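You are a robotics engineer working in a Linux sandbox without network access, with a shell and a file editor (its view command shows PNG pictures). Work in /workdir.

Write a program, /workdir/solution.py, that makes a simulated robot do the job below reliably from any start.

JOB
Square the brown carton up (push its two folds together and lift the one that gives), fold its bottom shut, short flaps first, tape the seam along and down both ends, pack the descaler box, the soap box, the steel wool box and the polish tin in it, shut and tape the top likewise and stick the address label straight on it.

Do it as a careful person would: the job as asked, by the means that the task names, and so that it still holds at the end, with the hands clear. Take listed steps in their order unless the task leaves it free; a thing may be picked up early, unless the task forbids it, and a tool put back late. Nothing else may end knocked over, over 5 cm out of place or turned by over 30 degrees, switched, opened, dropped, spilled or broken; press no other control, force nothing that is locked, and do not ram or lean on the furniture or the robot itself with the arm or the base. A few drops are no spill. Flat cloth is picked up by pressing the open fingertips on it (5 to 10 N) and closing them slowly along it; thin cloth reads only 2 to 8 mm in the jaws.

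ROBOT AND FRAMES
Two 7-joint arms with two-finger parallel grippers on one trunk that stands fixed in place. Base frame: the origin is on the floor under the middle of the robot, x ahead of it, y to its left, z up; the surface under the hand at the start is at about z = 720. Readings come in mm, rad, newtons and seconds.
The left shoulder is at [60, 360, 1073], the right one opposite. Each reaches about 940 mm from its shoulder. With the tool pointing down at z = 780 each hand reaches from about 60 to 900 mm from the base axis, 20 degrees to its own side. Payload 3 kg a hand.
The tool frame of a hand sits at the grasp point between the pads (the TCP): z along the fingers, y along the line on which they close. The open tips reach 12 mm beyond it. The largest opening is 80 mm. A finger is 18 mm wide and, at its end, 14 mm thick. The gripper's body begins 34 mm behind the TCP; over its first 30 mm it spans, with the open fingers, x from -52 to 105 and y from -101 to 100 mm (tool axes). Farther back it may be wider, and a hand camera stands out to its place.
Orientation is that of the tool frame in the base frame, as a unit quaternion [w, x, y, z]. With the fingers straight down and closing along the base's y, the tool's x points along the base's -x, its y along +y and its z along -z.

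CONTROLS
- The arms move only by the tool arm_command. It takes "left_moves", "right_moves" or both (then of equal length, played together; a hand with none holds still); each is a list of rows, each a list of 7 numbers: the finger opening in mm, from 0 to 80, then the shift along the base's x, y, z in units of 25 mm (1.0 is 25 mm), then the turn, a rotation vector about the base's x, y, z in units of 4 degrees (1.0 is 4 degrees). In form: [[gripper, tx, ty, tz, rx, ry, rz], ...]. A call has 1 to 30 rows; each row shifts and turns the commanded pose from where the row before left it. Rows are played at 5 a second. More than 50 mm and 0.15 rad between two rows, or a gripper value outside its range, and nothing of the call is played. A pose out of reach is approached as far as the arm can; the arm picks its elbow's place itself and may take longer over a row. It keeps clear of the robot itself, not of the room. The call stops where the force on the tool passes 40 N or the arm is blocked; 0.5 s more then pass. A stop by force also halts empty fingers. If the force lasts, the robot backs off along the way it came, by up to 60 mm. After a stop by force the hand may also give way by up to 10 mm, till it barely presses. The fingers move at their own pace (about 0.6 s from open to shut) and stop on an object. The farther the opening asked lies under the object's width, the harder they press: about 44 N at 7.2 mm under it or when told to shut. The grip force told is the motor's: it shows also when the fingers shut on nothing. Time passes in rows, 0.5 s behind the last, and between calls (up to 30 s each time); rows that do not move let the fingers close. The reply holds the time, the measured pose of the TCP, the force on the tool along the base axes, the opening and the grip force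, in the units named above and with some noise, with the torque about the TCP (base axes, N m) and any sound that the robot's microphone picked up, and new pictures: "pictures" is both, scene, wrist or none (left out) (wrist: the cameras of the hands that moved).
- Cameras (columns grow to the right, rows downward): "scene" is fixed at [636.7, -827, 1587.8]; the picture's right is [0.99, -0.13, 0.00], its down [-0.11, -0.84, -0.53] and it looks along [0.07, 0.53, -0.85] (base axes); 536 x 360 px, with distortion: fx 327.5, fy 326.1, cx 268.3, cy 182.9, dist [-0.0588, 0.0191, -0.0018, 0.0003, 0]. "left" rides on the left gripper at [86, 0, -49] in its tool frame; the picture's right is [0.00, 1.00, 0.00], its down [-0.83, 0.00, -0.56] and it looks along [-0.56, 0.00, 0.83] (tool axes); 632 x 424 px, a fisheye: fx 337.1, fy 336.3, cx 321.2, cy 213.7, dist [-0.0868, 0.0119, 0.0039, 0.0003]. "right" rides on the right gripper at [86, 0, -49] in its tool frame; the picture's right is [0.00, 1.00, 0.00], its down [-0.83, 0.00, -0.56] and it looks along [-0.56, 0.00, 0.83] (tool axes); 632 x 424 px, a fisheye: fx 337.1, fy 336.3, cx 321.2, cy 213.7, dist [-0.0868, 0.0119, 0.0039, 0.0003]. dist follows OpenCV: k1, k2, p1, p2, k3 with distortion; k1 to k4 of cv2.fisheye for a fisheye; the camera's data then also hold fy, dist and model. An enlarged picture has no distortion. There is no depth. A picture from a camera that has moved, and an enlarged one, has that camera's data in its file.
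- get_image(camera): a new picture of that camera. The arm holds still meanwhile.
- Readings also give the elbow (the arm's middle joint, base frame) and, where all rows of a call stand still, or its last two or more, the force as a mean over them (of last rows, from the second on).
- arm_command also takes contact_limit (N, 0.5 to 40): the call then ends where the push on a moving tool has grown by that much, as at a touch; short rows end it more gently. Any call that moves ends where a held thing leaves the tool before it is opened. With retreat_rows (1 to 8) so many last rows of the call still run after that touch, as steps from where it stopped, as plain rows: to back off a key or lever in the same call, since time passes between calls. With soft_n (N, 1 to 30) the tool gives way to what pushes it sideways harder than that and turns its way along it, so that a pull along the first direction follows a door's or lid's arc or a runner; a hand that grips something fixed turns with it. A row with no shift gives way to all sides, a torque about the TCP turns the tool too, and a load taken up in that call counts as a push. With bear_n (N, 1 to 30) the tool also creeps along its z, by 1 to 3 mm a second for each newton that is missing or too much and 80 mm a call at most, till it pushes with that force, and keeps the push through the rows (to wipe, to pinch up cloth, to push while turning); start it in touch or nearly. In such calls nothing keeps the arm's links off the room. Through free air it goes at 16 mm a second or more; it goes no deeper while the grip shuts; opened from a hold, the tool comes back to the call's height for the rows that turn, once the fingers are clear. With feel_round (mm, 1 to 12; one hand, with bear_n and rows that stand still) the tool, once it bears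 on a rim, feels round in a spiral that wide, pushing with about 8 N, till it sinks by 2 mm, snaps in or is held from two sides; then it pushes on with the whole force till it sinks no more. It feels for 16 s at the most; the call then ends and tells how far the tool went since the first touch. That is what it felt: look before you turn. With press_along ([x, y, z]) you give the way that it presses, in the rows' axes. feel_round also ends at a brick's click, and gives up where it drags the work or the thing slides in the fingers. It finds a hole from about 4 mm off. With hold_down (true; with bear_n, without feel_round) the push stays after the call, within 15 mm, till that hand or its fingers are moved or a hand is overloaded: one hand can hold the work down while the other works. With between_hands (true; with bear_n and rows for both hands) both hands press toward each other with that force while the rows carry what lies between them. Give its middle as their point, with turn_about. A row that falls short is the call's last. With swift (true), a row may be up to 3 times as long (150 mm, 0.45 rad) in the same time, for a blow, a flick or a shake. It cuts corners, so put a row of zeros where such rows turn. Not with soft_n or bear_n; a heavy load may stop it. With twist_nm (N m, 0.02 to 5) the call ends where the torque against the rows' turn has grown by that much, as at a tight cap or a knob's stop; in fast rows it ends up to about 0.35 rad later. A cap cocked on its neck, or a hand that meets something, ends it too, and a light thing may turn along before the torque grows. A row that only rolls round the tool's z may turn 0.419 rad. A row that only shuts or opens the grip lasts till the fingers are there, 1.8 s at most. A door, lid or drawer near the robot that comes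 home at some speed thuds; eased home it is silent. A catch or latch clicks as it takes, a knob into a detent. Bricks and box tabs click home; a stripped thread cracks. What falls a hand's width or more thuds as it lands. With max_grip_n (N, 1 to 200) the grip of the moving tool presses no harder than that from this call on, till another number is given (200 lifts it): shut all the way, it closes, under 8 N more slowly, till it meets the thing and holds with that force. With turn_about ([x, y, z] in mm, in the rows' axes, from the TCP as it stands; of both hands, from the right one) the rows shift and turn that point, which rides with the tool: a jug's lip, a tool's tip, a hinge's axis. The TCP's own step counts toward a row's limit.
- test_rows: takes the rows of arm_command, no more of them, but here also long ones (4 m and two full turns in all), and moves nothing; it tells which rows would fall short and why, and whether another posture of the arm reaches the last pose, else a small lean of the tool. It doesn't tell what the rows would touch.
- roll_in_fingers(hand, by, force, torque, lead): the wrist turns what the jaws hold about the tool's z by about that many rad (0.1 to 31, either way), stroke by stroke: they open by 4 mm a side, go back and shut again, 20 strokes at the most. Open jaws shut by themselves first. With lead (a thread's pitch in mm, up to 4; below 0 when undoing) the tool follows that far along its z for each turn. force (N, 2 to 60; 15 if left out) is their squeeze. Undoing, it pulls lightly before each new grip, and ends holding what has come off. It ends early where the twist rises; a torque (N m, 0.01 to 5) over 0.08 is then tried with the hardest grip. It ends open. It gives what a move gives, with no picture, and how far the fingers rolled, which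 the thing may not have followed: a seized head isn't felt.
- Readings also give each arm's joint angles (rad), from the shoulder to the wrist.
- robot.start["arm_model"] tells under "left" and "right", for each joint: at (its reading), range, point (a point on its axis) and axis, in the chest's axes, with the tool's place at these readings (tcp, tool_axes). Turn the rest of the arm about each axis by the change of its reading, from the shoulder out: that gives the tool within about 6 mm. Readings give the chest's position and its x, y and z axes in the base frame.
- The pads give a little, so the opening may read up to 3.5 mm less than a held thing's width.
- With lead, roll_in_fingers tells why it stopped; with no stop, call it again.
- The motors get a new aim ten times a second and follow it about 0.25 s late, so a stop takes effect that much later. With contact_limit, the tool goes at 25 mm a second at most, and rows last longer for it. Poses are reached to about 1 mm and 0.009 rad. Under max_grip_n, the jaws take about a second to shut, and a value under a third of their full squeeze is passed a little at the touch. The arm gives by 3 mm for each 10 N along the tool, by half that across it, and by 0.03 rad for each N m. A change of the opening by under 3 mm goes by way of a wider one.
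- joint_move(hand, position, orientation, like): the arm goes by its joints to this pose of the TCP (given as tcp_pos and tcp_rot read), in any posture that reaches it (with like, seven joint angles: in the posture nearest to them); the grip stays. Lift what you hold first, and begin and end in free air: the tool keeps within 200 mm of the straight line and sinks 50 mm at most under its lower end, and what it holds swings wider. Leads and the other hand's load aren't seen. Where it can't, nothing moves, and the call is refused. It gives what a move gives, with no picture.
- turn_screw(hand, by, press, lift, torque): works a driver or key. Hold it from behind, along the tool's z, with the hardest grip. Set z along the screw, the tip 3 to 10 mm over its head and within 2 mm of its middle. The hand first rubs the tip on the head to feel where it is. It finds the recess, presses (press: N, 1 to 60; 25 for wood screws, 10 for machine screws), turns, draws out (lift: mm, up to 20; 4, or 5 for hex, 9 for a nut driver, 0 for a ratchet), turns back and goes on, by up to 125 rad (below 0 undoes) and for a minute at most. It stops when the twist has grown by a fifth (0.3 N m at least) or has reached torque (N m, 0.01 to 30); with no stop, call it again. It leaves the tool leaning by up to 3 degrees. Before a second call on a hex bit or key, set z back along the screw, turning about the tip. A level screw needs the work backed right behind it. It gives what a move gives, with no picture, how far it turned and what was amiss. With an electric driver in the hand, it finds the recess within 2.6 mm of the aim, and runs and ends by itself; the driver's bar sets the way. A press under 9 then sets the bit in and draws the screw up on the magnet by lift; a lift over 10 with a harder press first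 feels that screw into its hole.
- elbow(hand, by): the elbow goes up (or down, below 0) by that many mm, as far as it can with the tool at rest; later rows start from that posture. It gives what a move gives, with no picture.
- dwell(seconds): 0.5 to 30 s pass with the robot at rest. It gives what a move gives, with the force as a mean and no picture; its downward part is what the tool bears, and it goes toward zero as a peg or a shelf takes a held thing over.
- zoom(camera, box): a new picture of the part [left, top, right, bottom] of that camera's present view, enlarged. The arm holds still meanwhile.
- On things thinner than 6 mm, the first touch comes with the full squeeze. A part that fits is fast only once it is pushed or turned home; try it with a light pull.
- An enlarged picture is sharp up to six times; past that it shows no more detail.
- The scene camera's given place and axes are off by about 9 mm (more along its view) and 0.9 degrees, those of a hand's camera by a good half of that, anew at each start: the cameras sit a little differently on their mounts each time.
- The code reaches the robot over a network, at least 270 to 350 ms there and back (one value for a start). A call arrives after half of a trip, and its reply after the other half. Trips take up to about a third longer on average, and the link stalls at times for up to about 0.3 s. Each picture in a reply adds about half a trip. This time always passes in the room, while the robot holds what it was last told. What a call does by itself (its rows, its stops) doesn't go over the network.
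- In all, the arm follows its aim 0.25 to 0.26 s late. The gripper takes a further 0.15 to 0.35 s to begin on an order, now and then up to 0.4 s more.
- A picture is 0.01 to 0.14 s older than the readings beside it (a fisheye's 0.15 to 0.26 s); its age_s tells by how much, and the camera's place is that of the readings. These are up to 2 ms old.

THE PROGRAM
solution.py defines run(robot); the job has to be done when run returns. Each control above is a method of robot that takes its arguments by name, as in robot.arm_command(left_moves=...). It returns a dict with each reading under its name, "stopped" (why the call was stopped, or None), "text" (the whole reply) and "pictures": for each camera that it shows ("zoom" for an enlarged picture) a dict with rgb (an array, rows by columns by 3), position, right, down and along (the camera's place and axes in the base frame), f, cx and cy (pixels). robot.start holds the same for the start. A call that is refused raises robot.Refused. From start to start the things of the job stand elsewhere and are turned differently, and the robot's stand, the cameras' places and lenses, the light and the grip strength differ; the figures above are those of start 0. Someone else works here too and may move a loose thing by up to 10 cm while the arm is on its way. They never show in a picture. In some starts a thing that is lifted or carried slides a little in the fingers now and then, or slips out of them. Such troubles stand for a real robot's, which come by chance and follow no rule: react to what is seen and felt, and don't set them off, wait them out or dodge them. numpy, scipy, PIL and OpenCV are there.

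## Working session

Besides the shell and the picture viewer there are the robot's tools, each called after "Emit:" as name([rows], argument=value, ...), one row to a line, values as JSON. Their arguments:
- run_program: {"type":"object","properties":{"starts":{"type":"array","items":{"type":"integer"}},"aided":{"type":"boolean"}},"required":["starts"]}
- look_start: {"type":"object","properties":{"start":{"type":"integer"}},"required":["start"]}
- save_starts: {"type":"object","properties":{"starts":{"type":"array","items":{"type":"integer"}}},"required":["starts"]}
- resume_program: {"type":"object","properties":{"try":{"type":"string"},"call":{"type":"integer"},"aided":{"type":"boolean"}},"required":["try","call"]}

Start 0 reads:
clock: 0.0
left_tcp_pos: [656.0, 39.1, 1014.6]
left_tcp_rot: [0.0, 0.0, 1.0, 0.0]
left_contact_force: [-0.7, 0.1, 0.5]
left_moment: [0.0, 0.0, 0.0]
left_opening: 79.9
left_finger_force: 0.1
left_joint angles: [0.436, 0.442, 0.07, 1.602, -0.033, 1.098, 0.513]
left_elbow: [247.5, 263.4, 1323.2]
right_tcp_pos: [501.6, -475.9, 993.9]
right_tcp_rot: [0.0, 0.0, 1.0, 0.0]
right_contact_force: [0.6, 0.8, -0.4]
right_moment: [0.01, 0.02, 0.04]
right_opening: 80.0
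right_finger_force: 0.0
right_joint angles: [-0.264, -0.166, 0.007, 2.475, 0.002, 0.833, -0.258]
right_elbow: [88.0, -367.5, 1399.9]
chest position: [0.2, 0.1, 1073.0]
chest axes: [[1.0, 0.0, 0.0], [0.0, 1.0, 0.0], [0.0, 0.0, 1.0]]
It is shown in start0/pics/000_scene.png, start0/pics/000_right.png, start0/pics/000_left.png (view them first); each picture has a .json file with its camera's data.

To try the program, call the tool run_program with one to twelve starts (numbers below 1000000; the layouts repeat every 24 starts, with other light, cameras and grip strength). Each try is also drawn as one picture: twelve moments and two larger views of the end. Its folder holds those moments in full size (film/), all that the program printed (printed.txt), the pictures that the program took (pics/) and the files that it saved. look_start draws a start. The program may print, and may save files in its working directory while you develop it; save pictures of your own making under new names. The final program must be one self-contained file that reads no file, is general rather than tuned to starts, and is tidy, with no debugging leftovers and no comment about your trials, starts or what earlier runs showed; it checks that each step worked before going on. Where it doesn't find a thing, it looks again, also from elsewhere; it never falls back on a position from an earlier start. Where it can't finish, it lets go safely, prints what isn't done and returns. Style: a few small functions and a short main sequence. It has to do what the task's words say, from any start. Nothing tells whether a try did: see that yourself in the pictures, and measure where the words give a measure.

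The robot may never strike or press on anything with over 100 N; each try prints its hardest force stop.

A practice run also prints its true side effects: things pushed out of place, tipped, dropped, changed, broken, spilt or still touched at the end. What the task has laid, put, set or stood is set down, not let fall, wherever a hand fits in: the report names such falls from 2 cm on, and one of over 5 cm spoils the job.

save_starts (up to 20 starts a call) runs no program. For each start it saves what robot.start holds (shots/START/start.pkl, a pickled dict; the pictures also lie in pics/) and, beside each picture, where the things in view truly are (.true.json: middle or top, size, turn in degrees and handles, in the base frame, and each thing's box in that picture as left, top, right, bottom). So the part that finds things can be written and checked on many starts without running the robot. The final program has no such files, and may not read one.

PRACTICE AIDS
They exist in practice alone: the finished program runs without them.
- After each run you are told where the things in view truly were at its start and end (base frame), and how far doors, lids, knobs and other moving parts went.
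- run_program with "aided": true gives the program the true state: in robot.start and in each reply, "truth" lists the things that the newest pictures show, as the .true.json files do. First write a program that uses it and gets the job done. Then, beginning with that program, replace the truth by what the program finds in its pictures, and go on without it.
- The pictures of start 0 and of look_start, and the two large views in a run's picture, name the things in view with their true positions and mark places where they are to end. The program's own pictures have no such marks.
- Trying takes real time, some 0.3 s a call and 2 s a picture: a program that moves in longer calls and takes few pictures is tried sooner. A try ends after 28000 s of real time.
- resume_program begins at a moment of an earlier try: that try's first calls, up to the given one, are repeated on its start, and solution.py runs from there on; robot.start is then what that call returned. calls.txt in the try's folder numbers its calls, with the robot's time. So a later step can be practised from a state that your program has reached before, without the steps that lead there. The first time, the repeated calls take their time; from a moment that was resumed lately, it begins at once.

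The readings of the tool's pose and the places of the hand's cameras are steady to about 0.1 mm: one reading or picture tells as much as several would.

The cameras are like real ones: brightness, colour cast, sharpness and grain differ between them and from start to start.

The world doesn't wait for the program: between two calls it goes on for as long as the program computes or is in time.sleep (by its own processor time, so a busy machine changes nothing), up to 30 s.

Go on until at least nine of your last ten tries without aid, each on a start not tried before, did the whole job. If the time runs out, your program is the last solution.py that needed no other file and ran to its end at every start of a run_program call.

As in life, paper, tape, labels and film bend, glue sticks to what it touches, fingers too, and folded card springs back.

```bash
cd /workdir; ls -laR . | head -50; cat start0/pics/*.json; nproc; free -g; python3 -c "import cv2, numpy, scipy; print(cv2.__version__, numpy.__version__, scipy.__version__)"
```

```text
.:
total 16
drwxr-xr-x  4 agent agent 4096 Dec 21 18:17 .
drwxr-xr-x 22 root  root  4096 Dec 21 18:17 ..
drwxr-xr-x  2 agent agent 4096 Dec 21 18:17 pics
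drwxr-xr-x  3 agent agent 4096 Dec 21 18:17 start0

./pics:
total 8
drwxr-xr-x 2 agent agent 4096 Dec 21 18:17 .
drwxr-xr-x 4 agent agent 4096 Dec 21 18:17 ..

./start0:
total 12
drwxr-xr-x 3 agent agent 4096 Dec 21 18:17 .
drwxr-xr-x 4 agent agent 4096 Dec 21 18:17 ..
drwxr-xr-x 2 agent agent 4096 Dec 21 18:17 pics

./start0/pics:
total 1000
drwxr-xr-x 2 agent agent   4096 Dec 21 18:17 .
drwxr-xr-x 3 agent agent   4096 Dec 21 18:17 ..
-rw-r--r-- 1 agent agent    270 Jan  1  1970 000_left.json
-rw-r--r-- 1 agent agent 369785 Jan  1  1970 000_left.png
-rw-r--r-- 1 agent agent    271 Jan  1  1970 000_right.json
-rw-r--r-- 1 agent agent 338259 Jan  1  1970 000_right.png
-rw-r--r-- 1 agent agent    275 Jan  1  1970 000_scene.json
-rw-r--r-- 1 agent agent 289269 Jan  1  1970 000_scene.png
{"position": [570.1, 39.4, 1063.8], "right": [0.0009, 1.0, -0.0011], "down": [0.8267, -0.0002, 0.5626], "along": [0.5626, -0.0015, -0.8267], "f": 337.1, "cx": 321.2, "cy": 213.7, "fy": 336.3, "dist": [-0.0868, 0.0119, 0.0039, 0.0003], "model": "fisheye", "age_s": 0.191}{"position": [415.9, -475.5, 1042.9], "right": [0.0007, 1.0, -0.0015], "down": [0.8268, 0.0002, 0.5624], "along": [0.5624, -0.0017, -0.8268], "f": 337.1, "cx": 321.2, "cy": 213.7, "fy": 336.3, "dist": [-0.0868, 0.0119, 0.0039, 0.0003], "model": "fisheye", "age_s": 0.252}{"position": [636.7, -827.0, 1587.8], "right": [0.9911, -0.1328, 0.0], "down": [-0.1122, -0.8378, -0.5343], "along": [0.071, 0.5296, -0.8453], "f": 327.5, "cx": 268.3, "cy": 182.9, "fy": 326.1, "dist": [-0.0588, 0.0191, -0.0018, 0.0003, 0], "model": "radial", "age_s": 0.018}2
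               total        used        free      shared  buff/cache   available
Mem:               3           0           3           0           0           3
Swap:              0           0           0
4.12.0 2.3.5 1.16.1
```

View /workdir/start0/pics/000_scene.png

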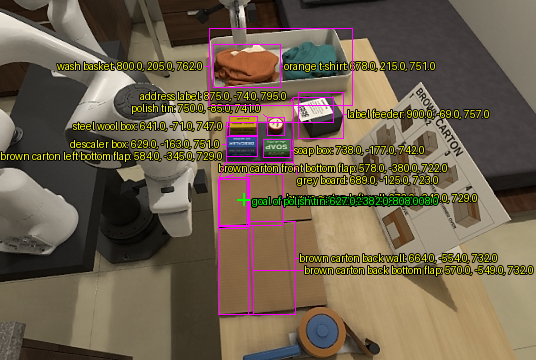

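View /workdir/start0/pics/000_left.png

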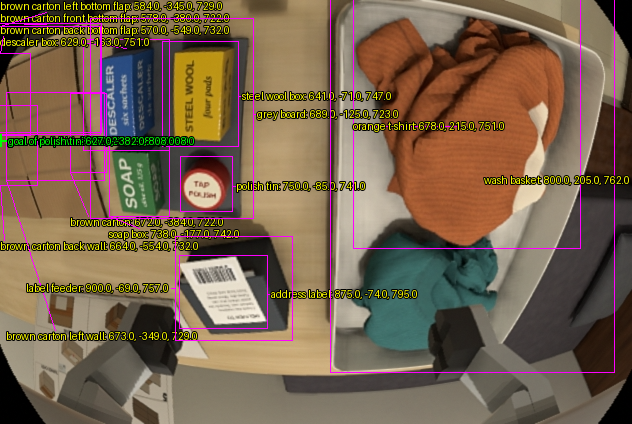

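View /workdir/start0/pics/000_right.png

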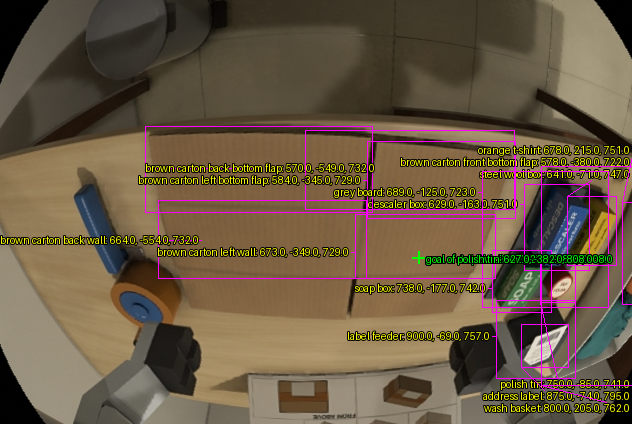

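Emit:
save_starts(starts=[0,1,2,3,4,5,6,7,8,9,10,11])

```text
shots/0: start.pkl, pics/000_scene.true.json, pics/000_right.true.json, pics/000_left.true.json
shots/1: start.pkl, pics/000_scene.true.json, pics/000_right.true.json, pics/000_left.true.json
shots/2: start.pkl, pics/000_scene.true.json, pics/000_right.true.json, pics/000_left.true.json
shots/3: start.pkl, pics/000_scene.true.json, pics/000_right.true.json, pics/000_left.true.json
shots/4: start.pkl, pics/000_scene.true.json, pics/000_right.true.json, pics/000_left.true.json
shots/5: start.pkl, pics/000_scene.true.json, pics/000_right.true.json, pics/000_left.true.json
shots/6: start.pkl, pics/000_scene.true.json, pics/000_right.true.json, pics/000_left.true.json
shots/7: start.pkl, pics/000_scene.true.json, pics/000_right.true.json, pics/000_left.true.json
shots/8: start.pkl, pics/000_scene.true.json, pics/000_right.true.json, pics/000_left.true.json
shots/9: start.pkl, pics/000_scene.true.json, pics/000_right.true.json, pics/000_left.true.json
shots/10: start.pkl, pics/000_scene.true.json, pics/000_right.true.json, pics/000_left.true.json
shots/11: start.pkl, pics/000_scene.true.json, pics/000_right.true.json, pics/000_left.true.json
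```

Emit:
look_start(start=1)

```text
clock: 0.0
left_tcp_pos: [567.0, 120.8, 1011.1]
left_tcp_rot: [0.0, 0.0, 1.0, 0.0]
left_contact_force: [0.7, 0.6, -0.3]
left_moment: [0.04, 0.0, -0.02]
left_opening: 80.1
left_finger_force: 0.1
left_joint angles: [0.356, 0.103, 0.087, 2.103, -0.01, 0.937, 0.449]
left_elbow: [162.6, 312.0, 1379.6]
right_tcp_pos: [473.1, -315.1, 1006.8]
right_tcp_rot: [0.0, 0.0, 1.0, 0.0]
right_contact_force: [0.4, -0.3, -1.0]
right_moment: [0.04, -0.05, 0.05]
right_opening: 80.2
right_finger_force: 0.0
right_joint angles: [0.028, -0.314, 0.08, 2.587, 0.033, 0.869, 0.084]
right_elbow: [40.4, -356.4, 1401.3]
chest position: [-0.0, 0.0, 1073.0]
chest axes: [[1.0, 0.0, 0.0], [0.0, 1.0, 0.0], [0.0, 0.0, 1.0]]
pictures: runs/002_start1/pics/000_scene.png, runs/002_start1/pics/000_right.png, runs/002_start1/pics/000_left.png
```

```bash
cd /workdir; ls -R shots/0 runs; python3 -c "
import json,pickle
for c in ['scene','left','right']:
    d=json.load(open(f'shots/0/pics/000_{c}.true.json'))
    print(c)
    if isinstance(d,dict):
        for k,v in d.items():
            if isinstance(v,list):
                print(k)
                for x in v: print('  ',x)
            else: print(k,v)
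    else:
        for x in d: print('  ',x)
s=pickle.load(open('shots/0/start.pkl','rb'))
for k,v in s.items():
    if k=='pictures':
        for c,p in v.items(): print(c,{a:(b if a!='rgb' else b.shape) for a,b in p.items()})
    else: print(k,v)
"
```

```text
runs:
002_start1

runs/002_start1:
pics

runs/002_start1/pics:
000_left.json
000_left.png
000_right.json
000_right.png
000_scene.json
000_scene.png

shots/0:
pics
start.pkl

shots/0/pics:
000_left.json
000_left.png
000_left.true.json
000_right.json
000_right.png
000_right.true.json
000_scene.json
000_scene.png
000_scene.true.json
scene
time_s 0.0
things
   {'name': 'brown carton', 'centre': [672.0, -384.0, 722.0], 'size': [240.0, 101.0, 4.0], 'yaw': -93.0, 'tilt': 0, 'foot_top_z': [720.0, 723.0]}
   {'name': 'descaler box', 'centre': [629.0, -163.0, 751.0], 'size': [95.0, 45.0, 50.0], 'yaw': 173.0, 'tilt': 0, 'foot_top_z': [726.0, 776.0], 'box': [226, 136, 257, 156]}
   {'name': 'brown carton inside', 'top': [627.0, -382.0, 808.0], 'size': [228.0, 158.0], 'yaw': -93.0}
   {'name': 'soap box', 'centre': [738.0, -177.0, 742.0], 'size': [85.0, 54.0, 32.0], 'yaw': 173.0, 'tilt': 0, 'foot_top_z': [726.0, 758.0], 'box': [263, 139, 290, 157]}
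   {'name': 'steel wool box', 'centre': [641.0, -71.0, 747.0], 'size': [90.0, 50.0, 42.0], 'yaw': 173.0, 'tilt': 0, 'foot_top_z': [726.0, 768.0], 'box': [229, 116, 257, 135]}
   {'name': 'polish tin', 'centre': [750.0, -85.0, 741.0], 'size': [54.0, 54.0, 31.0], 'yaw': 83.0, 'tilt': 0, 'foot_top_z': [726.0, 757.0], 'box': [267, 117, 284, 135]}
   {'name': 'address label', 'centre': [875.0, -74.0, 795.0], 'size': [76.0, 114.0, 0.0], 'yaw': -79.0, 'tilt': 0, 'foot_top_z': [794.0, 796.0], 'box': [293, 97, 333, 122]}
   {'name': 'brown carton back bottom flap', 'centre': [570.0, -549.0, 732.0], 'handles': [[533.0, -587.0, 732.0]], 'moves': 'turns', 'axis': [-0.05, -1.0, 0.0], 'pivot': [613.0, -551.0, 732.0], 'now': 0.0, 'shut_open': [90.0, 0.0], 'box': [218, 225, 253, 314]}
   {'name': 'brown carton front bottom flap', 'centre': [578.0, -380.0, 722.0], 'handles': [[545.0, -339.0, 722.0]], 'moves': 'turns', 'axis': [0.05, 1.0, 0.0], 'pivot': [621.0, -382.0, 722.0], 'now': 0.0, 'shut_open': [90.0, 0.0], 'box': [218, 179, 248, 228]}
   {'name': 'brown carton left bottom flap', 'centre': [584.0, -345.0, 729.0], 'handles': [[548.0, -370.0, 730.0]], 'moves': 'turns', 'axis': [-0.05, -1.0, 0.03], 'pivot': [627.0, -347.0, 729.0], 'now': 0.0, 'shut_open': [90.0, 0.0], 'box': [219, 177, 249, 226]}
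   {'name': 'orange t-shirt', 'centre': [678.0, 215.0, 751.0], 'corners': [[733.0, 310.0, 776.0], [566.0, 310.0, 744.0], [606.0, 79.0, 730.0], [769.0, 121.0, 726.0]], 'top_z': 796.0, 'box': [213, 44, 280, 87]}
   {'name': 'brown carton back wall', 'centre': [664.0, -554.0, 732.0], 'moves': 'turns', 'axis': [-1.0, 0.05, 0.0], 'pivot': [658.0, -674.0, 730.0], 'now': 178.0, 'shut_open': [90.0, 0.0], 'box': [248, 221, 295, 314]}
   {'name': 'grey board', 'centre': [689.0, -125.0, 723.0], 'size': [170.0, 220.0, 6.0], 'yaw': 83.0, 'tilt': 0, 'foot_top_z': [720.0, 726.0], 'box': [226, 122, 293, 162]}
   {'name': 'brown carton left wall', 'centre': [673.0, -349.0, 729.0], 'moves': 'turns', 'axis': [-1.0, 0.05, 0.0], 'pivot': [669.0, -434.0, 730.0], 'now': 2.0, 'shut_open': [90.0, 0.0], 'box': [246, 174, 282, 225]}
   {'name': 'wash basket', 'centre': [800.0, 205.0, 762.0], 'size': [290.0, 500.0, 85.0], 'yaw': -90.0, 'tilt': 0, 'foot_top_z': [720.0, 805.0], 'box': [209, 28, 352, 105]}
   {'name': 'label feeder', 'centre': [900.0, -69.0, 757.0], 'size': [120.0, 118.0, 75.0], 'yaw': -79.0, 'tilt': 0, 'foot_top_z': [720.0, 795.0], 'box': [298, 92, 343, 138]}
left
time_s 0.0
things
   {'name': 'brown carton', 'centre': [672.0, -384.0, 722.0], 'size': [240.0, 101.0, 4.0], 'yaw': -93.0, 'tilt': 0, 'foot_top_z': [720.0, 723.0], 'box': [70, 93, 106, 172]}
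   {'name': 'descaler box', 'centre': [629.0, -163.0, 751.0], 'size': [95.0, 45.0, 50.0], 'yaw': 173.0, 'tilt': 0, 'foot_top_z': [726.0, 776.0], 'box': [83, 39, 169, 150]}
   {'name': 'brown carton inside', 'top': [627.0, -382.0, 808.0], 'size': [228.0, 158.0], 'yaw': -93.0}
   {'name': 'soap box', 'centre': [738.0, -177.0, 742.0], 'size': [85.0, 54.0, 32.0], 'yaw': 173.0, 'tilt': 0, 'foot_top_z': [726.0, 758.0], 'box': [109, 138, 169, 216]}
   {'name': 'steel wool box', 'centre': [641.0, -71.0, 747.0], 'size': [90.0, 50.0, 42.0], 'yaw': 173.0, 'tilt': 0, 'foot_top_z': [726.0, 768.0], 'box': [162, 41, 238, 146]}
   {'name': 'polish tin', 'centre': [750.0, -85.0, 741.0], 'size': [54.0, 54.0, 31.0], 'yaw': 83.0, 'tilt': 0, 'foot_top_z': [726.0, 757.0], 'box': [180, 156, 232, 211]}
   {'name': 'address label', 'centre': [875.0, -74.0, 795.0], 'size': [76.0, 114.0, 0.0], 'yaw': -79.0, 'tilt': 0, 'foot_top_z': [794.0, 796.0], 'box': [179, 255, 267, 328]}
   {'name': 'brown carton back bottom flap', 'centre': [570.0, -549.0, 732.0], 'handles': [[533.0, -587.0, 732.0]], 'moves': 'turns', 'axis': [-0.05, -1.0, 0.0], 'pivot': [613.0, -551.0, 732.0], 'now': 0.0, 'shut_open': [90.0, 0.0], 'box': [-23, 53, 30, 135]}
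   {'name': 'brown carton front bottom flap', 'centre': [578.0, -380.0, 722.0], 'handles': [[545.0, -339.0, 722.0]], 'moves': 'turns', 'axis': [0.05, 1.0, 0.0], 'pivot': [621.0, -382.0, 722.0], 'now': 0.0, 'shut_open': [90.0, 0.0], 'box': [-9, 23, 101, 132]}
   {'name': 'brown carton left bottom flap', 'centre': [584.0, -345.0, 729.0], 'handles': [[548.0, -370.0, 730.0]], 'moves': 'turns', 'axis': [-0.05, -1.0, 0.03], 'pivot': [627.0, -347.0, 729.0], 'now': 0.0, 'shut_open': [90.0, 0.0], 'box': [-8, 26, 100, 134]}
   {'name': 'orange t-shirt', 'centre': [678.0, 215.0, 751.0], 'corners': [[733.0, 310.0, 776.0], [566.0, 310.0, 744.0], [606.0, 79.0, 730.0], [769.0, 121.0, 726.0]], 'top_z': 796.0, 'box': [353, -1, 580, 248]}
   {'name': 'brown carton back wall', 'centre': [664.0, -554.0, 732.0], 'moves': 'turns', 'axis': [-1.0, 0.05, 0.0], 'pivot': [658.0, -674.0, 730.0], 'now': 178.0, 'shut_open': [90.0, 0.0], 'box': [-29, 105, 37, 185]}
   {'name': 'grey board', 'centre': [689.0, -125.0, 723.0], 'size': [170.0, 220.0, 6.0], 'yaw': 83.0, 'tilt': 0, 'foot_top_z': [720.0, 726.0], 'box': [90, 18, 253, 218]}
   {'name': 'brown carton left wall', 'centre': [673.0, -349.0, 729.0], 'moves': 'turns', 'axis': [-1.0, 0.05, 0.0], 'pivot': [669.0, -434.0, 730.0], 'now': 2.0, 'shut_open': [90.0, 0.0], 'box': [6, 92, 104, 180]}
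   {'name': 'wash basket', 'centre': [800.0, 205.0, 762.0], 'size': [290.0, 500.0, 85.0], 'yaw': -90.0, 'tilt': 0, 'foot_top_z': [720.0, 805.0], 'box': [330, -10, 614, 372]}
   {'name': 'label feeder', 'centre': [900.0, -69.0, 757.0], 'size': [120.0, 118.0, 75.0], 'yaw': -79.0, 'tilt': 0, 'foot_top_z': [720.0, 795.0], 'box': [175, 236, 292, 340]}
right
time_s 0.0
things
   {'name': 'brown carton', 'centre': [672.0, -384.0, 722.0], 'size': [240.0, 101.0, 4.0], 'yaw': -93.0, 'tilt': 0, 'foot_top_z': [720.0, 723.0]}
   {'name': 'descaler box', 'centre': [629.0, -163.0, 751.0], 'size': [95.0, 45.0, 50.0], 'yaw': 173.0, 'tilt': 0, 'foot_top_z': [726.0, 776.0], 'box': [524, 184, 589, 270]}
   {'name': 'brown carton inside', 'top': [627.0, -382.0, 808.0], 'size': [228.0, 158.0], 'yaw': -93.0}
   {'name': 'soap box', 'centre': [738.0, -177.0, 742.0], 'size': [85.0, 54.0, 32.0], 'yaw': 173.0, 'tilt': 0, 'foot_top_z': [726.0, 758.0], 'box': [492, 250, 551, 312]}
   {'name': 'steel wool box', 'centre': [641.0, -71.0, 747.0], 'size': [90.0, 50.0, 42.0], 'yaw': 173.0, 'tilt': 0, 'foot_top_z': [726.0, 768.0], 'box': [567, 196, 616, 265]}
   {'name': 'polish tin', 'centre': [750.0, -85.0, 741.0], 'size': [54.0, 54.0, 31.0], 'yaw': 83.0, 'tilt': 0, 'foot_top_z': [726.0, 757.0], 'box': [540, 262, 575, 302]}
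   {'name': 'address label', 'centre': [875.0, -74.0, 795.0], 'size': [76.0, 114.0, 0.0], 'yaw': -79.0, 'tilt': 0, 'foot_top_z': [794.0, 796.0], 'box': [521, 324, 568, 367]}
   {'name': 'brown carton back bottom flap', 'centre': [570.0, -549.0, 732.0], 'handles': [[533.0, -587.0, 732.0]], 'moves': 'turns', 'axis': [-0.05, -1.0, 0.0], 'pivot': [613.0, -551.0, 732.0], 'now': 0.0, 'shut_open': [90.0, 0.0], 'box': [145, 126, 372, 212]}
   {'name': 'brown carton front bottom flap', 'centre': [578.0, -380.0, 722.0], 'handles': [[545.0, -339.0, 722.0]], 'moves': 'turns', 'axis': [0.05, 1.0, 0.0], 'pivot': [621.0, -382.0, 722.0], 'now': 0.0, 'shut_open': [90.0, 0.0], 'box': [305, 130, 514, 209]}
   {'name': 'brown carton left bottom flap', 'centre': [584.0, -345.0, 729.0], 'handles': [[548.0, -370.0, 730.0]], 'moves': 'turns', 'axis': [-0.05, -1.0, 0.03], 'pivot': [627.0, -347.0, 729.0], 'now': 0.0, 'shut_open': [90.0, 0.0], 'box': [367, 141, 515, 218]}
   {'name': 'orange t-shirt', 'centre': [678.0, 215.0, 751.0], 'corners': [[733.0, 310.0, 776.0], [566.0, 310.0, 744.0], [606.0, 79.0, 730.0], [769.0, 121.0, 726.0]], 'top_z': 796.0, 'box': [622, 202, 672, 304]}
   {'name': 'brown carton back wall', 'centre': [664.0, -554.0, 732.0], 'moves': 'turns', 'axis': [-1.0, 0.05, 0.0], 'pivot': [658.0, -674.0, 730.0], 'now': 178.0, 'shut_open': [90.0, 0.0], 'box': [158, 200, 366, 278]}
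   {'name': 'grey board', 'centre': [689.0, -125.0, 723.0], 'size': [170.0, 220.0, 6.0], 'yaw': 83.0, 'tilt': 0, 'foot_top_z': [720.0, 726.0], 'box': [482, 171, 608, 307]}
   {'name': 'brown carton left wall', 'centre': [673.0, -349.0, 729.0], 'moves': 'turns', 'axis': [-1.0, 0.05, 0.0], 'pivot': [669.0, -434.0, 730.0], 'now': 2.0, 'shut_open': [90.0, 0.0], 'box': [355, 214, 495, 278]}
   {'name': 'wash basket', 'centre': [800.0, 205.0, 762.0], 'size': [290.0, 500.0, 85.0], 'yaw': -90.0, 'tilt': 0, 'foot_top_z': [720.0, 805.0], 'box': [541, 166, 671, 385]}
   {'name': 'label feeder', 'centre': [900.0, -69.0, 757.0], 'size': [120.0, 118.0, 75.0], 'yaw': -79.0, 'tilt': 0, 'foot_top_z': [720.0, 795.0], 'box': [496, 300, 575, 378]}
stopped None
text clock: 0.0
left_tcp_pos: [656.0, 39.1, 1014.6]
left_tcp_rot: [0.0, 0.0, 1.0, 0.0]
left_contact_force: [-0.7, 0.1, 0.5]
left_moment: [0.0, 0.0, 0.0]
left_opening: 79.9
left_finger_force: 0.1
left_joint angles: [0.436, 0.442, 0.07, 1.602, -0.033, 1.098, 0.513]
left_elbow: [247.5, 263.4, 1323.2]
right_tcp_pos: [501.6, -475.9, 993.9]
right_tcp_rot: [0.0, 0.0, 1.0, 0.0]
right_contact_force: [0.6, 0.8, -0.4]
right_moment: [0.01, 0.02, 0.04]
right_opening: 80.0
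right_finger_force: 0.0
right_joint angles: [-0.264, -0.166, 0.007, 2.475, 0.002, 0.833, -0.258]
right_elbow: [88.0, -367.5, 1399.9]
chest position: [0.2, 0.1, 1073.0]
chest axes: [[1.0, 0.0, 0.0], [0.0, 1.0, 0.0], [0.0, 0.0, 1.0]]
clock 0.0
left_tcp_pos [656.0, 39.1, 1014.6]
left_tcp_rot [0.0, 0.0, 1.0, 0.0]
left_contact_force [-0.7, 0.1, 0.5]
left_moment [0.0, 0.0, 0.0]
left_opening 79.9
left_finger_force 0.1
left_joint angles [0.436, 0.442, 0.07, 1.602, -0.033, 1.098, 0.513]
left_elbow [247.5, 263.4, 1323.2]
right_tcp_pos [501.6, -475.9, 993.9]
right_tcp_rot [0.0, 0.0, 1.0, 0.0]
right_contact_force [0.6, 0.8, -0.4]
right_moment [0.01, 0.02, 0.04]
right_opening 80.0
right_finger_force 0.0
right_joint angles [-0.264, -0.166, 0.007, 2.475, 0.002, 0.833, -0.258]
right_elbow [88.0, -367.5, 1399.9]
chest position [0.2, 0.1, 1073.0]
chest axes [[1.0, 0.0, 0.0], [0.0, 1.0, 0.0], [0.0, 0.0, 1.0]]
scene {'position': array([ 636.7, -827. , 1587.8]), 'right': array([ 0.9911, -0.1328,  0.    ]), 'down': array([-0.1122, -0.8378, -0.5343]), 'along': array([ 0.071 ,  0.5296, -0.8453]), 'f': 327.5, 'cx': 268.3, 'cy': 182.9, 'fy': 326.1, 'dist': array([-0.0588,  0.0191, -0.0018,  0.0003,  0.    ]), 'model': 'radial', 'age_s': 0.018, 'rgb': (360, 536, 3)}
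right {'position': array([ 415.9, -475.5, 1042.9]), 'right': array([ 7.0e-04,  1.0e+00, -1.5e-03]), 'down': array([8.268e-01, 2.000e-04, 5.624e-01]), 'along': array([ 0.5624, -0.0017, -0.8268]), 'f': 337.1, 'cx': 321.2, 'cy': 213.7, 'fy': 336.3, 'dist': array([-0.0868,  0.0119,  0.0039,  0.0003]), 'model': 'fisheye', 'age_s': 0.252, 'rgb': (424, 632, 3)}
left {'position': array([ 570.1,   39.4, 1063.8]), 'right': array([ 9.0e-04,  1.0e+00, -1.1e-03]), 'down': array([ 8.267e-01, -2.000e-04,  5.626e-01]), 'along': array([ 0.5626, -0.0015, -0.8267]), 'f': 337.1, 'cx': 321.2, 'cy': 213.7, 'fy': 336.3, 'dist': array([-0.0868,  0.0119,  0.0039,  0.0003]), 'model': 'fisheye', 'age_s': 0.191, 'rgb': (424, 632, 3)}
arm_model {'left': {'at': [0.43581, 0.44227, 0.06929, 1.60291, -0.03334, 1.09764, 0.51365], 'range': [[-2.86234, 2.86234], [-1.72788, 1.72788], [-2.86234, 2.86234], [0.10472, 3.03687], [-2.86234, 2.86234], [-0.57596, 3.12414], [-3.64774, 2.07694]], 'point': [[60.0, 360.0, 0.0], [60.0, 360.0, 0.0], [182.6, 302.9, 285.6], [247.6, 266.3, 250.4], [579.4, 82.3, 148.8], [579.4, 82.3, 148.8], [656.1, 39.1, 41.8]], 'axis': [[0.0, 0.0, -1.0], [0.4221, 0.9066, 0.0], [-0.388, 0.1807, -0.9038], [0.4778, 0.8779, -0.0297], [-0.7753, 0.4374, 0.4557], [0.4914, 0.871, 0.0], [0.0, 0.0, 1.0]], 'slides': [False, False, False, False, False, False, False], 'tcp': [656.1, 39.1, -58.2], 'tool_axes': [[-1.0, -0.0001, 0.0], [-0.0001, 1.0, 0.0], [0.0, 0.0, -1.0]]}, 'right': {'at': [-0.26302, -0.16598, 0.00646, 2.47505, 0.00122, 0.8327, -0.25744], 'range': [[-2.86234, 2.86234], [-1.72788, 1.72788], [-2.86234, 2.86234], [0.10472, 3.03687], [-2.86234, 2.86234], [-0.57596, 3.12414], [-3.64774, 2.07694]], 'point': [[60.0, -360.0, 0.0], [60.0, -360.0, 0.0], [9.6, -346.4, 311.7], [88.3, -367.1, 325.3],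 [416.7, -453.5, 127.9], [416.7, -453.5, 127.9], [501.7, -475.9, 20.9]], 'axis': [[0.0, 0.0, 1.0], [0.26, 0.9656, 0.0], [-0.1596, 0.043, 0.9863], [0.2539, 0.9672, -0.0011], [0.7153, -0.1885, -0.673], [0.2547, 0.967, -0.0001], [-0.0001, -0.0001, -1.0]], 'slides': [False, False, False, False, False, False, False], 'tcp': [501.7, -475.9, -79.1], 'tool_axes': [[-1.0, 0.0, 0.0001], [0.0, 1.0, -0.0001], [-0.0001, -0.0001, -1.0]]}}
```

View /workdir/runs/002_start1/pics/000_scene.png

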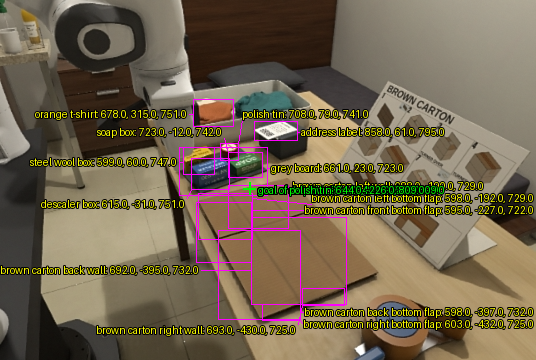

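Emit:
save_starts(starts=[12,13,14,15,16,17,18,19,20,21,22,23])

```text
shots/12: start.pkl, pics/000_scene.true.json, pics/000_right.true.json, pics/000_left.true.json
shots/13: start.pkl, pics/000_scene.true.json, pics/000_right.true.json, pics/000_left.true.json
shots/14: start.pkl, pics/000_scene.true.json, pics/000_right.true.json, pics/000_left.true.json
shots/15: start.pkl, pics/000_scene.true.json, pics/000_right.true.json, pics/000_left.true.json
shots/16: start.pkl, pics/000_scene.true.json, pics/000_right.true.json, pics/000_left.true.json
shots/17: start.pkl, pics/000_scene.true.json, pics/000_right.true.json, pics/000_left.true.json
shots/18: start.pkl, pics/000_scene.true.json, pics/000_right.true.json, pics/000_left.true.json
shots/19: start.pkl, pics/000_scene.true.json, pics/000_right.true.json, pics/000_left.true.json
shots/20: start.pkl, pics/000_scene.true.json, pics/000_right.true.json, pics/000_left.true.json
shots/21: start.pkl, pics/000_scene.true.json, pics/000_right.true.json, pics/000_left.true.json
shots/22: start.pkl, pics/000_scene.true.json, pics/000_right.true.json, pics/000_left.true.json
shots/23: start.pkl, pics/000_scene.true.json, pics/000_right.true.json, pics/000_left.true.json
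```

```bash
cd /workdir; mkdir -p dev view; cat > dev/mont.py <<'E'
import pickle,numpy as np,cv2,sys
cam=sys.argv[1]; ids=[int(a) for a in sys.argv[3:]]
ims=[]
for i in ids:
    s=pickle.load(open(f'shots/{i}/start.pkl','rb'))
    im=s['pictures'][cam]['rgb'][:,:,::-1].copy()
    im=cv2.resize(im,(536,360))
    cv2.putText(im,str(i),(5,20),0,0.7,(0,255,255),2)
    ims.append(im)
while len(ims)%3: ims.append(ims[0]*0)
cv2.imwrite(sys.argv[2],np.vstack([np.hstack(ims[i:i+3]) for i in range(0,len(ims),3)]))
E
python3 dev/mont.py scene view/a.png 0 1 2 3 4 5 6 7 8 9 10 11
```

```text
(no output)
```

View /workdir/view/a.png

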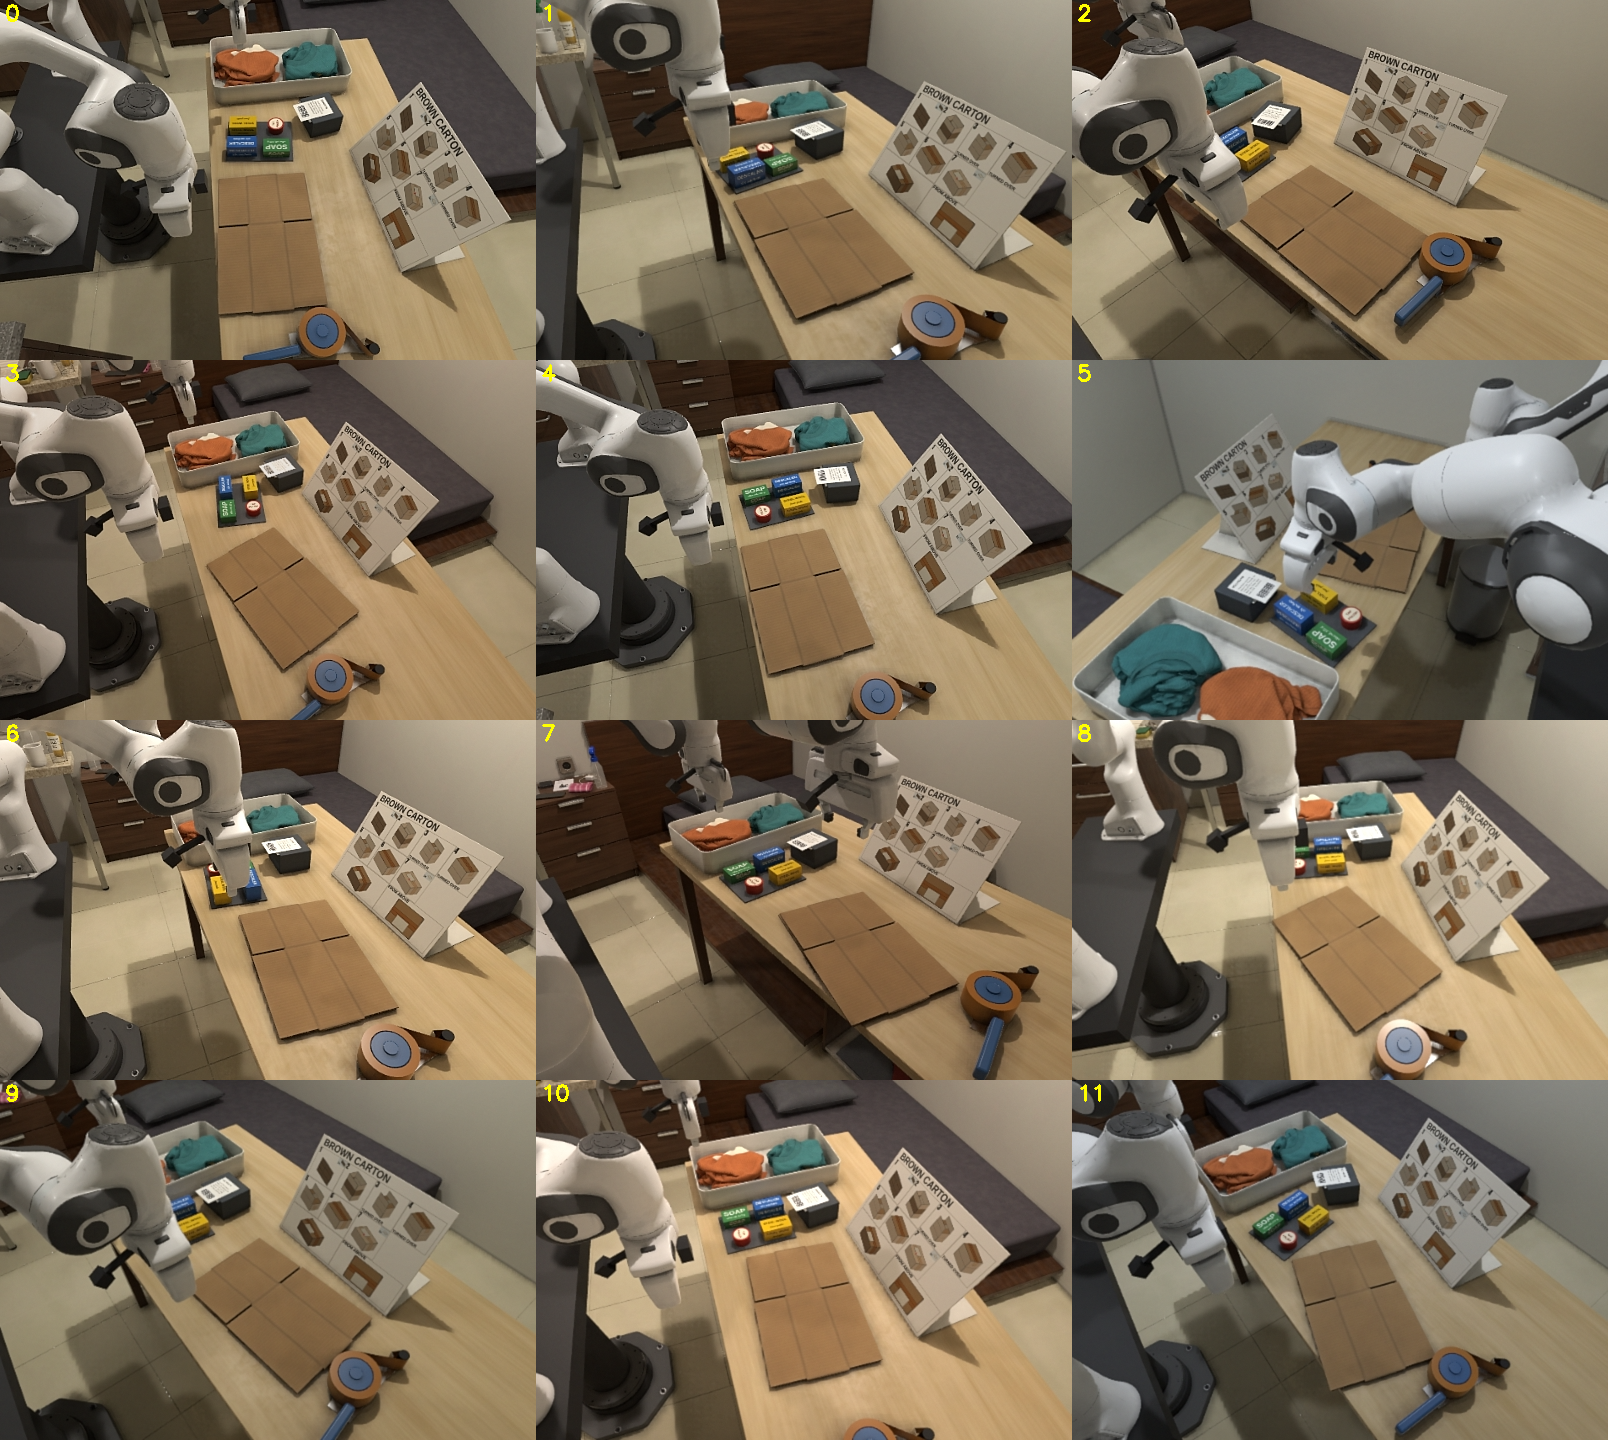

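```bash
cd /workdir; cat > dev/stat.py <<'E'
import json,pickle
for i in range(24):
    T={}
    for c in ['scene','left','right']:
        for x in json.load(open(f'shots/{i}/pics/000_{c}.true.json'))['things']: T[x['name']]=x
    s=pickle.load(open(f'shots/{i}/start.pkl','rb'))
    def f(n):
        x=T.get(n)
        return '-' if x is None else f"{[int(v) for v in x['centre']]} {x.get('yaw')}"
    print(i,'carton',f('brown carton'),T.get('brown carton',{}).get('size'),'| board',f('grey board'),'| feeder',f('label feeder'),'| basket',f('wash basket'), [(n,T[n]) for n in T if 'tape' in n][:1])
    if i==23: print(T.keys())
names=set()
for i in range(24):
    for c in ['scene','left','right']:
        for x in json.load(open(f'shots/{i}/pics/000_{c}.true.json'))['things']:
            if x['name'] not in names: print(i,x)
            names.add(x['name'])
E
python3 dev/stat.py | cut -c1-420 | grep -v "^0 {"
cat > solution.py <<'E'
import numpy as np
def run(robot):
    print([k for k in dir(robot) if not k.startswith('_')])
    print(robot.start.get('truth'))
    r=robot.zoom(camera='scene',box=[345,75,515,280])
    r=robot.zoom(camera='scene',box=[360,90,460,190])
    r=robot.zoom(camera='scene',box=[360,170,460,270])
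    r=robot.zoom(camera='scene',box=[420,140,515,240])
    r=robot.zoom(camera='right',box=[50,160,230,350])
    print({k:v for k,v in r['pictures']['zoom'].items() if k!='rgb'},r['pictures']['zoom']['rgb'].shape)
    r=robot.zoom(camera='left',box=[150,220,310,360])
    print(r['text'])
    import help_dummy
E
sed -i '/help_dummy/d' solution.py
```

```text
0 carton [672, -384, 722] -93.0 [240.0, 101.0, 4.0] | board [689, -125, 723] 83.0 | feeder [900, -69, 757] -79.0 | basket [800, 205, 762] -90.0 []
1 carton [688, -225, 722] -89.0 [240.0, 101.0, 4.0] | board [661, 23, 723] 100.0 | feeder - | basket - []
2 carton [691, -282, 722] -92.0 [240.0, 101.0, 4.0] | board [674, 11, 723] -86.0 | feeder [885, 30, 757] -71.0 | basket - []
3 carton [711, -297, 722] -75.0 [240.0, 101.0, 4.0] | board [734, 11, 723] -12.0 | feeder [933, 74, 757] -84.0 | basket [800, 305, 762] -90.0 []
4 carton [667, -359, 722] -89.0 [240.0, 101.0, 4.0] | board - | feeder - | basket - []
5 carton [687, -231, 722] -81.0 [240.0, 101.0, 4.0] | board [686, 54, 723] -104.0 | feeder [895, 77, 757] -90.0 | basket [800, 355, 762] -90.0 []
6 carton [747, -272, 722] -97.0 [240.0, 101.0, 4.0] | board [664, 16, 723] 172.0 | feeder - | basket - []
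7 carton [705, -239, 722] -106.0 [240.0, 101.0, 4.0] | board [679, 93, 723] -93.0 | feeder - | basket - []
8 carton [684, -276, 722] -67.0 [240.0, 101.0, 4.0] | board [676, 34, 723] -95.0 | feeder - | basket [800, 305, 762] -90.0 []
9 carton [755, -222, 722] -84.0 [240.0, 101.0, 4.0] | board [678, 99, 723] -95.0 | feeder - | basket [800, 355, 762] -90.0 []
10 carton [761, -216, 722] -95.0 [240.0, 101.0, 4.0] | board [698, 30, 723] -90.0 | feeder - | basket [800, 305, 762] -90.0 []
11 carton [716, -372, 722] -108.0 [240.0, 101.0, 4.0] | board [696, -102, 723] -78.0 | feeder - | basket [800, 205, 762] -90.0 []
12 carton [709, -298, 722] -89.0 [240.0, 101.0, 4.0] | board [681, -5, 723] 100.0 | feeder - | basket - []
13 carton [701, -289, 722] -76.0 [240.0, 101.0, 4.0] | board [682, 29, 723] -92.0 | feeder - | basket [800, 305, 762] -90.0 []
14 carton [657, -255, 722] -89.0 [240.0, 101.0, 4.0] | board [705, -3, 723] 104.0 | feeder - | basket [800, 305, 762] -90.0 []
15 carton [713, -278, 722] -100.0 [240.0, 101.0, 4.0] | board [716, -30, 723] -88.0 | feeder - | basket - []
16 carton [659, -281, 722] -85.0 [240.0, 101.0, 4.0] | board - | feeder - | basket - []
17 carton [762, -387, 722] -116.0 [240.0, 101.0, 4.0] | board - | feeder - | basket - []
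18 carton [717, -335, 722] -82.0 [240.0, 101.0, 4.0] | board [650, -28, 723] -100.0 | feeder [873, -73, 757] -79.0 | basket [800, 255, 762] -90.0 []
19 carton [678, -288, 722] -97.0 [240.0, 101.0, 4.0] | board [679, 23, 723] -106.0 | feeder - | basket - []
20 carton [708, -240, 722] -100.0 [240.0, 101.0, 4.0] | board [680, 25, 723] -90.0 | feeder - | basket - []
21 carton [710, -250, 722] -90.0 [240.0, 101.0, 4.0] | board [680, 25, 723] -90.0 | feeder - | basket - []
22 carton [710, -250, 722] -90.0 [240.0, 101.0, 4.0] | board - | feeder - | basket - []
23 carton [710, -250, 722] -90.0 [240.0, 101.0, 4.0] | board [680, 25, 723] -90.0 | feeder - | basket - []
dict_keys(['brown carton', 'descaler box', 'brown carton inside', 'soap box', 'steel wool box', 'polish tin', 'address label', 'brown carton back bottom flap', 'grey board', 'brown carton front bottom flap', 'brown carton left bottom flap', 'orange t-shirt', 'brown carton right bottom flap', 'brown carton back wall', 'brown carton left wall'])
1 {'name': 'brown carton right bottom flap', 'centre': [603.0, -432.0, 725.0], 'handles': [[567.0, -405.0, 724.0]], 'moves': 'turns', 'axis': [-0.02, 1.0, -0.03], 'pivot': [646.0, -431.0, 725.0], 'now': -0.0, 'shut_open': [90.0, 0.0], 'box': [262, 304, 300, 320]}
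1 {'name': 'brown carton right wall', 'centre': [693.0, -430.0, 725.0], 'moves': 'turns', 'axis': [-1.0, -0.02, 0.0], 'pivot': [691.0, -345.0, 723.0], 'now': 2.0, 'shut_open': [90.0, 0.0], 'box': [302, 288, 344, 305]}
4 {'name': 'brown carton left top flap', 'centre': [756.0, -322.0, 729.0], 'handles': [[791.0, -321.0, 729.0]], 'moves': 'turns', 'axis': [-0.02, 1.0, -0.03], 'pivot': [713.0, -323.0, 729.0], 'now': 0.0, 'shut_open': [90.0, 0.0], 'box': [262, 169, 305, 216]}
4 {'name': 'brown carton front top flap', 'centre': [761.0, -357.0, 722.0], 'handles': [[796.0, -356.0, 722.0]], 'moves': 'turns', 'axis': [0.02, -1.0, 0.0], 'pivot': [718.0, -358.0, 722.0], 'now': 0.0, 'shut_open': [90.0, 0.0], 'box': [278, 169, 306, 217]}
4 {'name': 'brown carton back top flap', 'centre': [765.0, -527.0, 732.0], 'handles': [[800.0, -526.0, 732.0]], 'moves': 'turns', 'axis': [-0.02, 1.0, 0.0], 'pivot': [722.0, -528.0, 732.0], 'now': 0.0, 'shut_open': [90.0, 0.0], 'box': [279, 209, 339, 293]}
18 {'name': 'teal t-shirt', 'centre': [930.0, 252.0, 756.0], 'corners': [[1018.0, 316.0, 785.0], [834.0, 326.0, 740.0], [820.0, 187.0, 743.0], [1016.0, 186.0, 726.0]], 'top_z': 806.0, 'box': [146, 58, 208, 106]}
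22 {'name': 'brown carton right top flap', 'centre': [800.0, -455.0, 725.0], 'handles': [[835.0, -455.0, 725.0]], 'moves': 'turns', 'axis': [0.0, -1.0, 0.03], 'pivot': [757.0, -455.0, 725.0], 'now': -0.0, 'shut_open': [90.0, 0.0], 'box': [351, 282, 383, 295]}
```

Emit:
run_program(starts=[0], aided=true)

```text
start 0: the program ran to its end; ended at 3 s after 6 calls; force stops 0; side effects: none; picture: runs/004_start0/film.png
truly, at the start (base frame, mm): brown carton middle [672.0, -384.0, 722.0], turned -93.0 degrees; descaler box middle [629.0, -163.0, 751.0], turned 173.0 degrees; brown carton inside top [627.0, -382.0, 808.0], turned -93.0 degrees; soap box middle [738.0, -177.0, 742.0], turned 173.0 degrees; steel wool box middle [641.0, -71.0, 747.0], turned 173.0 degrees; polish tin middle [750.0, -85.0, 741.0], turned 83.0 degrees; address label middle [875.0, -74.0, 795.0], turned -79.0 degrees; brown carton back bottom flap middle [570.0, -549.0, 732.0], turned to 0.0 degrees (shut 90.0, open 0.0); brown carton front bottom flap middle [578.0, -380.0, 722.0], turned to 0.0 degrees (shut 90.0, open 0.0); brown carton left bottom flap middle [584.0, -345.0, 729.0], turned to 0.0 degrees (shut 90.0, open 0.0); orange t-shirt middle [678.0, 215.0, 751.0]; brown carton back wall middle [664.0, -554.0, 732.0], turned to 178.0 degrees (shut 90.0, open 0.0); grey board middle [689.0, -125.0, 723.0], turned 83.0 degrees; brown carton left wall middle [673.0, -349.0, 729.0], turned to 2.0 degrees (shut 90.0, open 0.0); wash basket middle [800.0, 205.0, 762.0], turned -90.0 degrees; label feeder middle [900.0, -69.0, 757.0], turned -79.0 degrees
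truly, at the end (base frame, mm): brown carton middle [672.0, -384.0, 722.0], turned -93.0 degrees; descaler box middle [629.0, -163.0, 751.0], turned 173.0 degrees; brown carton inside top [627.0, -382.0, 808.0], turned -93.0 degrees; soap box middle [738.0, -177.0, 742.0], turned 173.0 degrees; steel wool box middle [641.0, -71.0, 747.0], turned 173.0 degrees; polish tin middle [750.0, -85.0, 741.0], turned 83.0 degrees; address label middle [875.0, -74.0, 795.0], turned -79.0 degrees; brown carton back bottom flap middle [570.0, -549.0, 732.0], turned to 0.0 degrees (shut 90.0, open 0.0); brown carton front bottom flap middle [578.0, -380.0, 722.0], turned to 0.0 degrees (shut 90.0, open 0.0); brown carton left bottom flap middle [584.0, -345.0, 729.0], turned to 0.0 degrees (shut 90.0, open 0.0); orange t-shirt middle [678.0, 215.0, 751.0]; brown carton back wall middle [664.0, -554.0, 732.0], turned to 178.0 degrees (shut 90.0, open 0.0); grey board middle [689.0, -125.0, 723.0], turned 83.0 degrees; brown carton left wall middle [673.0, -349.0, 729.0], turned to 2.0 degrees (shut 90.0, open 0.0); wash basket middle [800.0, 205.0, 762.0], turned -90.0 degrees; label feeder middle [900.0, -69.0, 757.0], turned -79.0 degrees
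truly, parts that move: brown carton back bottom flap turns from 90 (shut) to 0 (open) degrees: 0 at the start, 0 to 0 on the way, 0 at the end; brown carton front bottom flap turns from 90 (shut) to 0 (open) degrees: 0 at the start, 0 to 0 on the way, 0 at the end; brown carton left bottom flap turns from 90 (shut) to 0 (open) degrees: 0 at the start, 0 to 0 on the way, 0 at the end; brown carton back wall turns from 90 (shut) to 0 (open) degrees: 178 at the start, 178 to 178 on the way, 178 at the end; brown carton left wall turns from 90 (shut) to 0 (open) degrees: 2 at the start, 2 to 2 on the way, 2 at the end
0, 742.0], 'size': [85.0, 54.0, 32.0], 'yaw': 173.0, 'tilt': 0, 'foot_top_z': [726.0, 758.0]}, {'name': 'steel wool box', 'centre': [641.0, -71.0, 747.0], 'size': [90.0, 50.0, 42.0], 'yaw': 173.0, 'tilt': 0, 'foot_top_z': [726.0, 768.0]}, {'name': 'polish tin', 'centre': [750.0, -85.0, 741.0], 'size': [54.0, 54.0, 31.0], 'yaw': 83.0, 'tilt': 0, 'foot_top_z': [726.0, 757.0]}, {'name': 'address label', 'centre': [875.0, -74.0, 795.0], 'size': [76.0, 114.0, 0.0], 'yaw': -79.0, 'tilt': 0, 'foot_top_z': [794.0, 796.0]}, {'name': 'brown carton back bottom flap', 'centre': [570.0, -549.0, 732.0], 'handles': [[533.0, -587.0, 732.0]], 'moves': 'turns', 'axis': [-0.05, -1.0, 0.0], 'pivot': [613.0, -551.0, 732.0], 'now': 0.0, 'shut_open': [90.0, 0.0]}, {'name': 'brown carton front bottom flap', 'centre': [578.0, -380.0, 722.0], 'handles': [[545.0, -339.0, 722.0]], 'moves': 'turns', 'axis': [0.05, 1.0, 0.0], 'pivot': [621.0, -382.0, 722.0], 'now': 0.0, 'shut_open': [90.0, 0.0]}, {'name': 'brown carton left bottom flap', 'centre': [584.0, -345.0, 729.0], 'handles': [[548.0, -370.0, 730.0]], 'moves': 'turns', 'axis': [-0.05, -1.0, 0.03], 'pivot': [627.0, -347.0, 729.0], 'now':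 0.0, 'shut_open': [90.0, 0.0]}, {'name': 'orange t-shirt', 'centre': [678.0, 215.0, 751.0], 'corners': [[733.0, 310.0, 776.0], [566.0, 310.0, 744.0], [606.0, 79.0, 730.0], [769.0, 121.0, 726.0]], 'top_z': 796.0}, {'name': 'brown carton back wall', 'centre': [664.0, -554.0, 732.0], 'moves': 'turns', 'axis': [-1.0, 0.05, 0.0], 'pivot': [658.0, -674.0, 730.0], 'now': 178.0, 'shut_open': [90.0, 0.0]}, {'name': 'grey board', 'centre': [689.0, -125.0, 723.0], 'size': [170.0, 220.0, 6.0], 'yaw': 83.0, 'tilt': 0, 'foot_top_z': [720.0, 726.0]}, {'name': 'brown carton left wall', 'centre': [673.0, -349.0, 729.0], 'moves': 'turns', 'axis': [-1.0, 0.05, 0.0], 'pivot': [669.0, -434.0, 730.0], 'now': 2.0, 'shut_open': [90.0, 0.0]}, {'name': 'wash basket', 'centre': [800.0, 205.0, 762.0], 'size': [290.0, 500.0, 85.0], 'yaw': -90.0, 'tilt': 0, 'foot_top_z': [720.0, 805.0]}, {'name': 'label feeder', 'centre': [900.0, -69.0, 757.0], 'size': [120.0, 118.0, 75.0], 'yaw': -79.0, 'tilt': 0, 'foot_top_z': [720.0, 795.0]}]
{'position': array([ 415.8, -475.5, 1042.9]), 'right': array([ 8.0e-04,  1.0e+00, -1.5e-03]), 'down': array([8.268e-01, 2.000e-04, 5.624e-01]), 'along': array([ 0.5624, -0.0017, -0.8268]), 'f': 625.7, 'cx': 807.7, 'cy': 184.4, 'age_s': 0.258} (632, 632, 3)
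3.12 times; it has an f, cx and cy of its own
```

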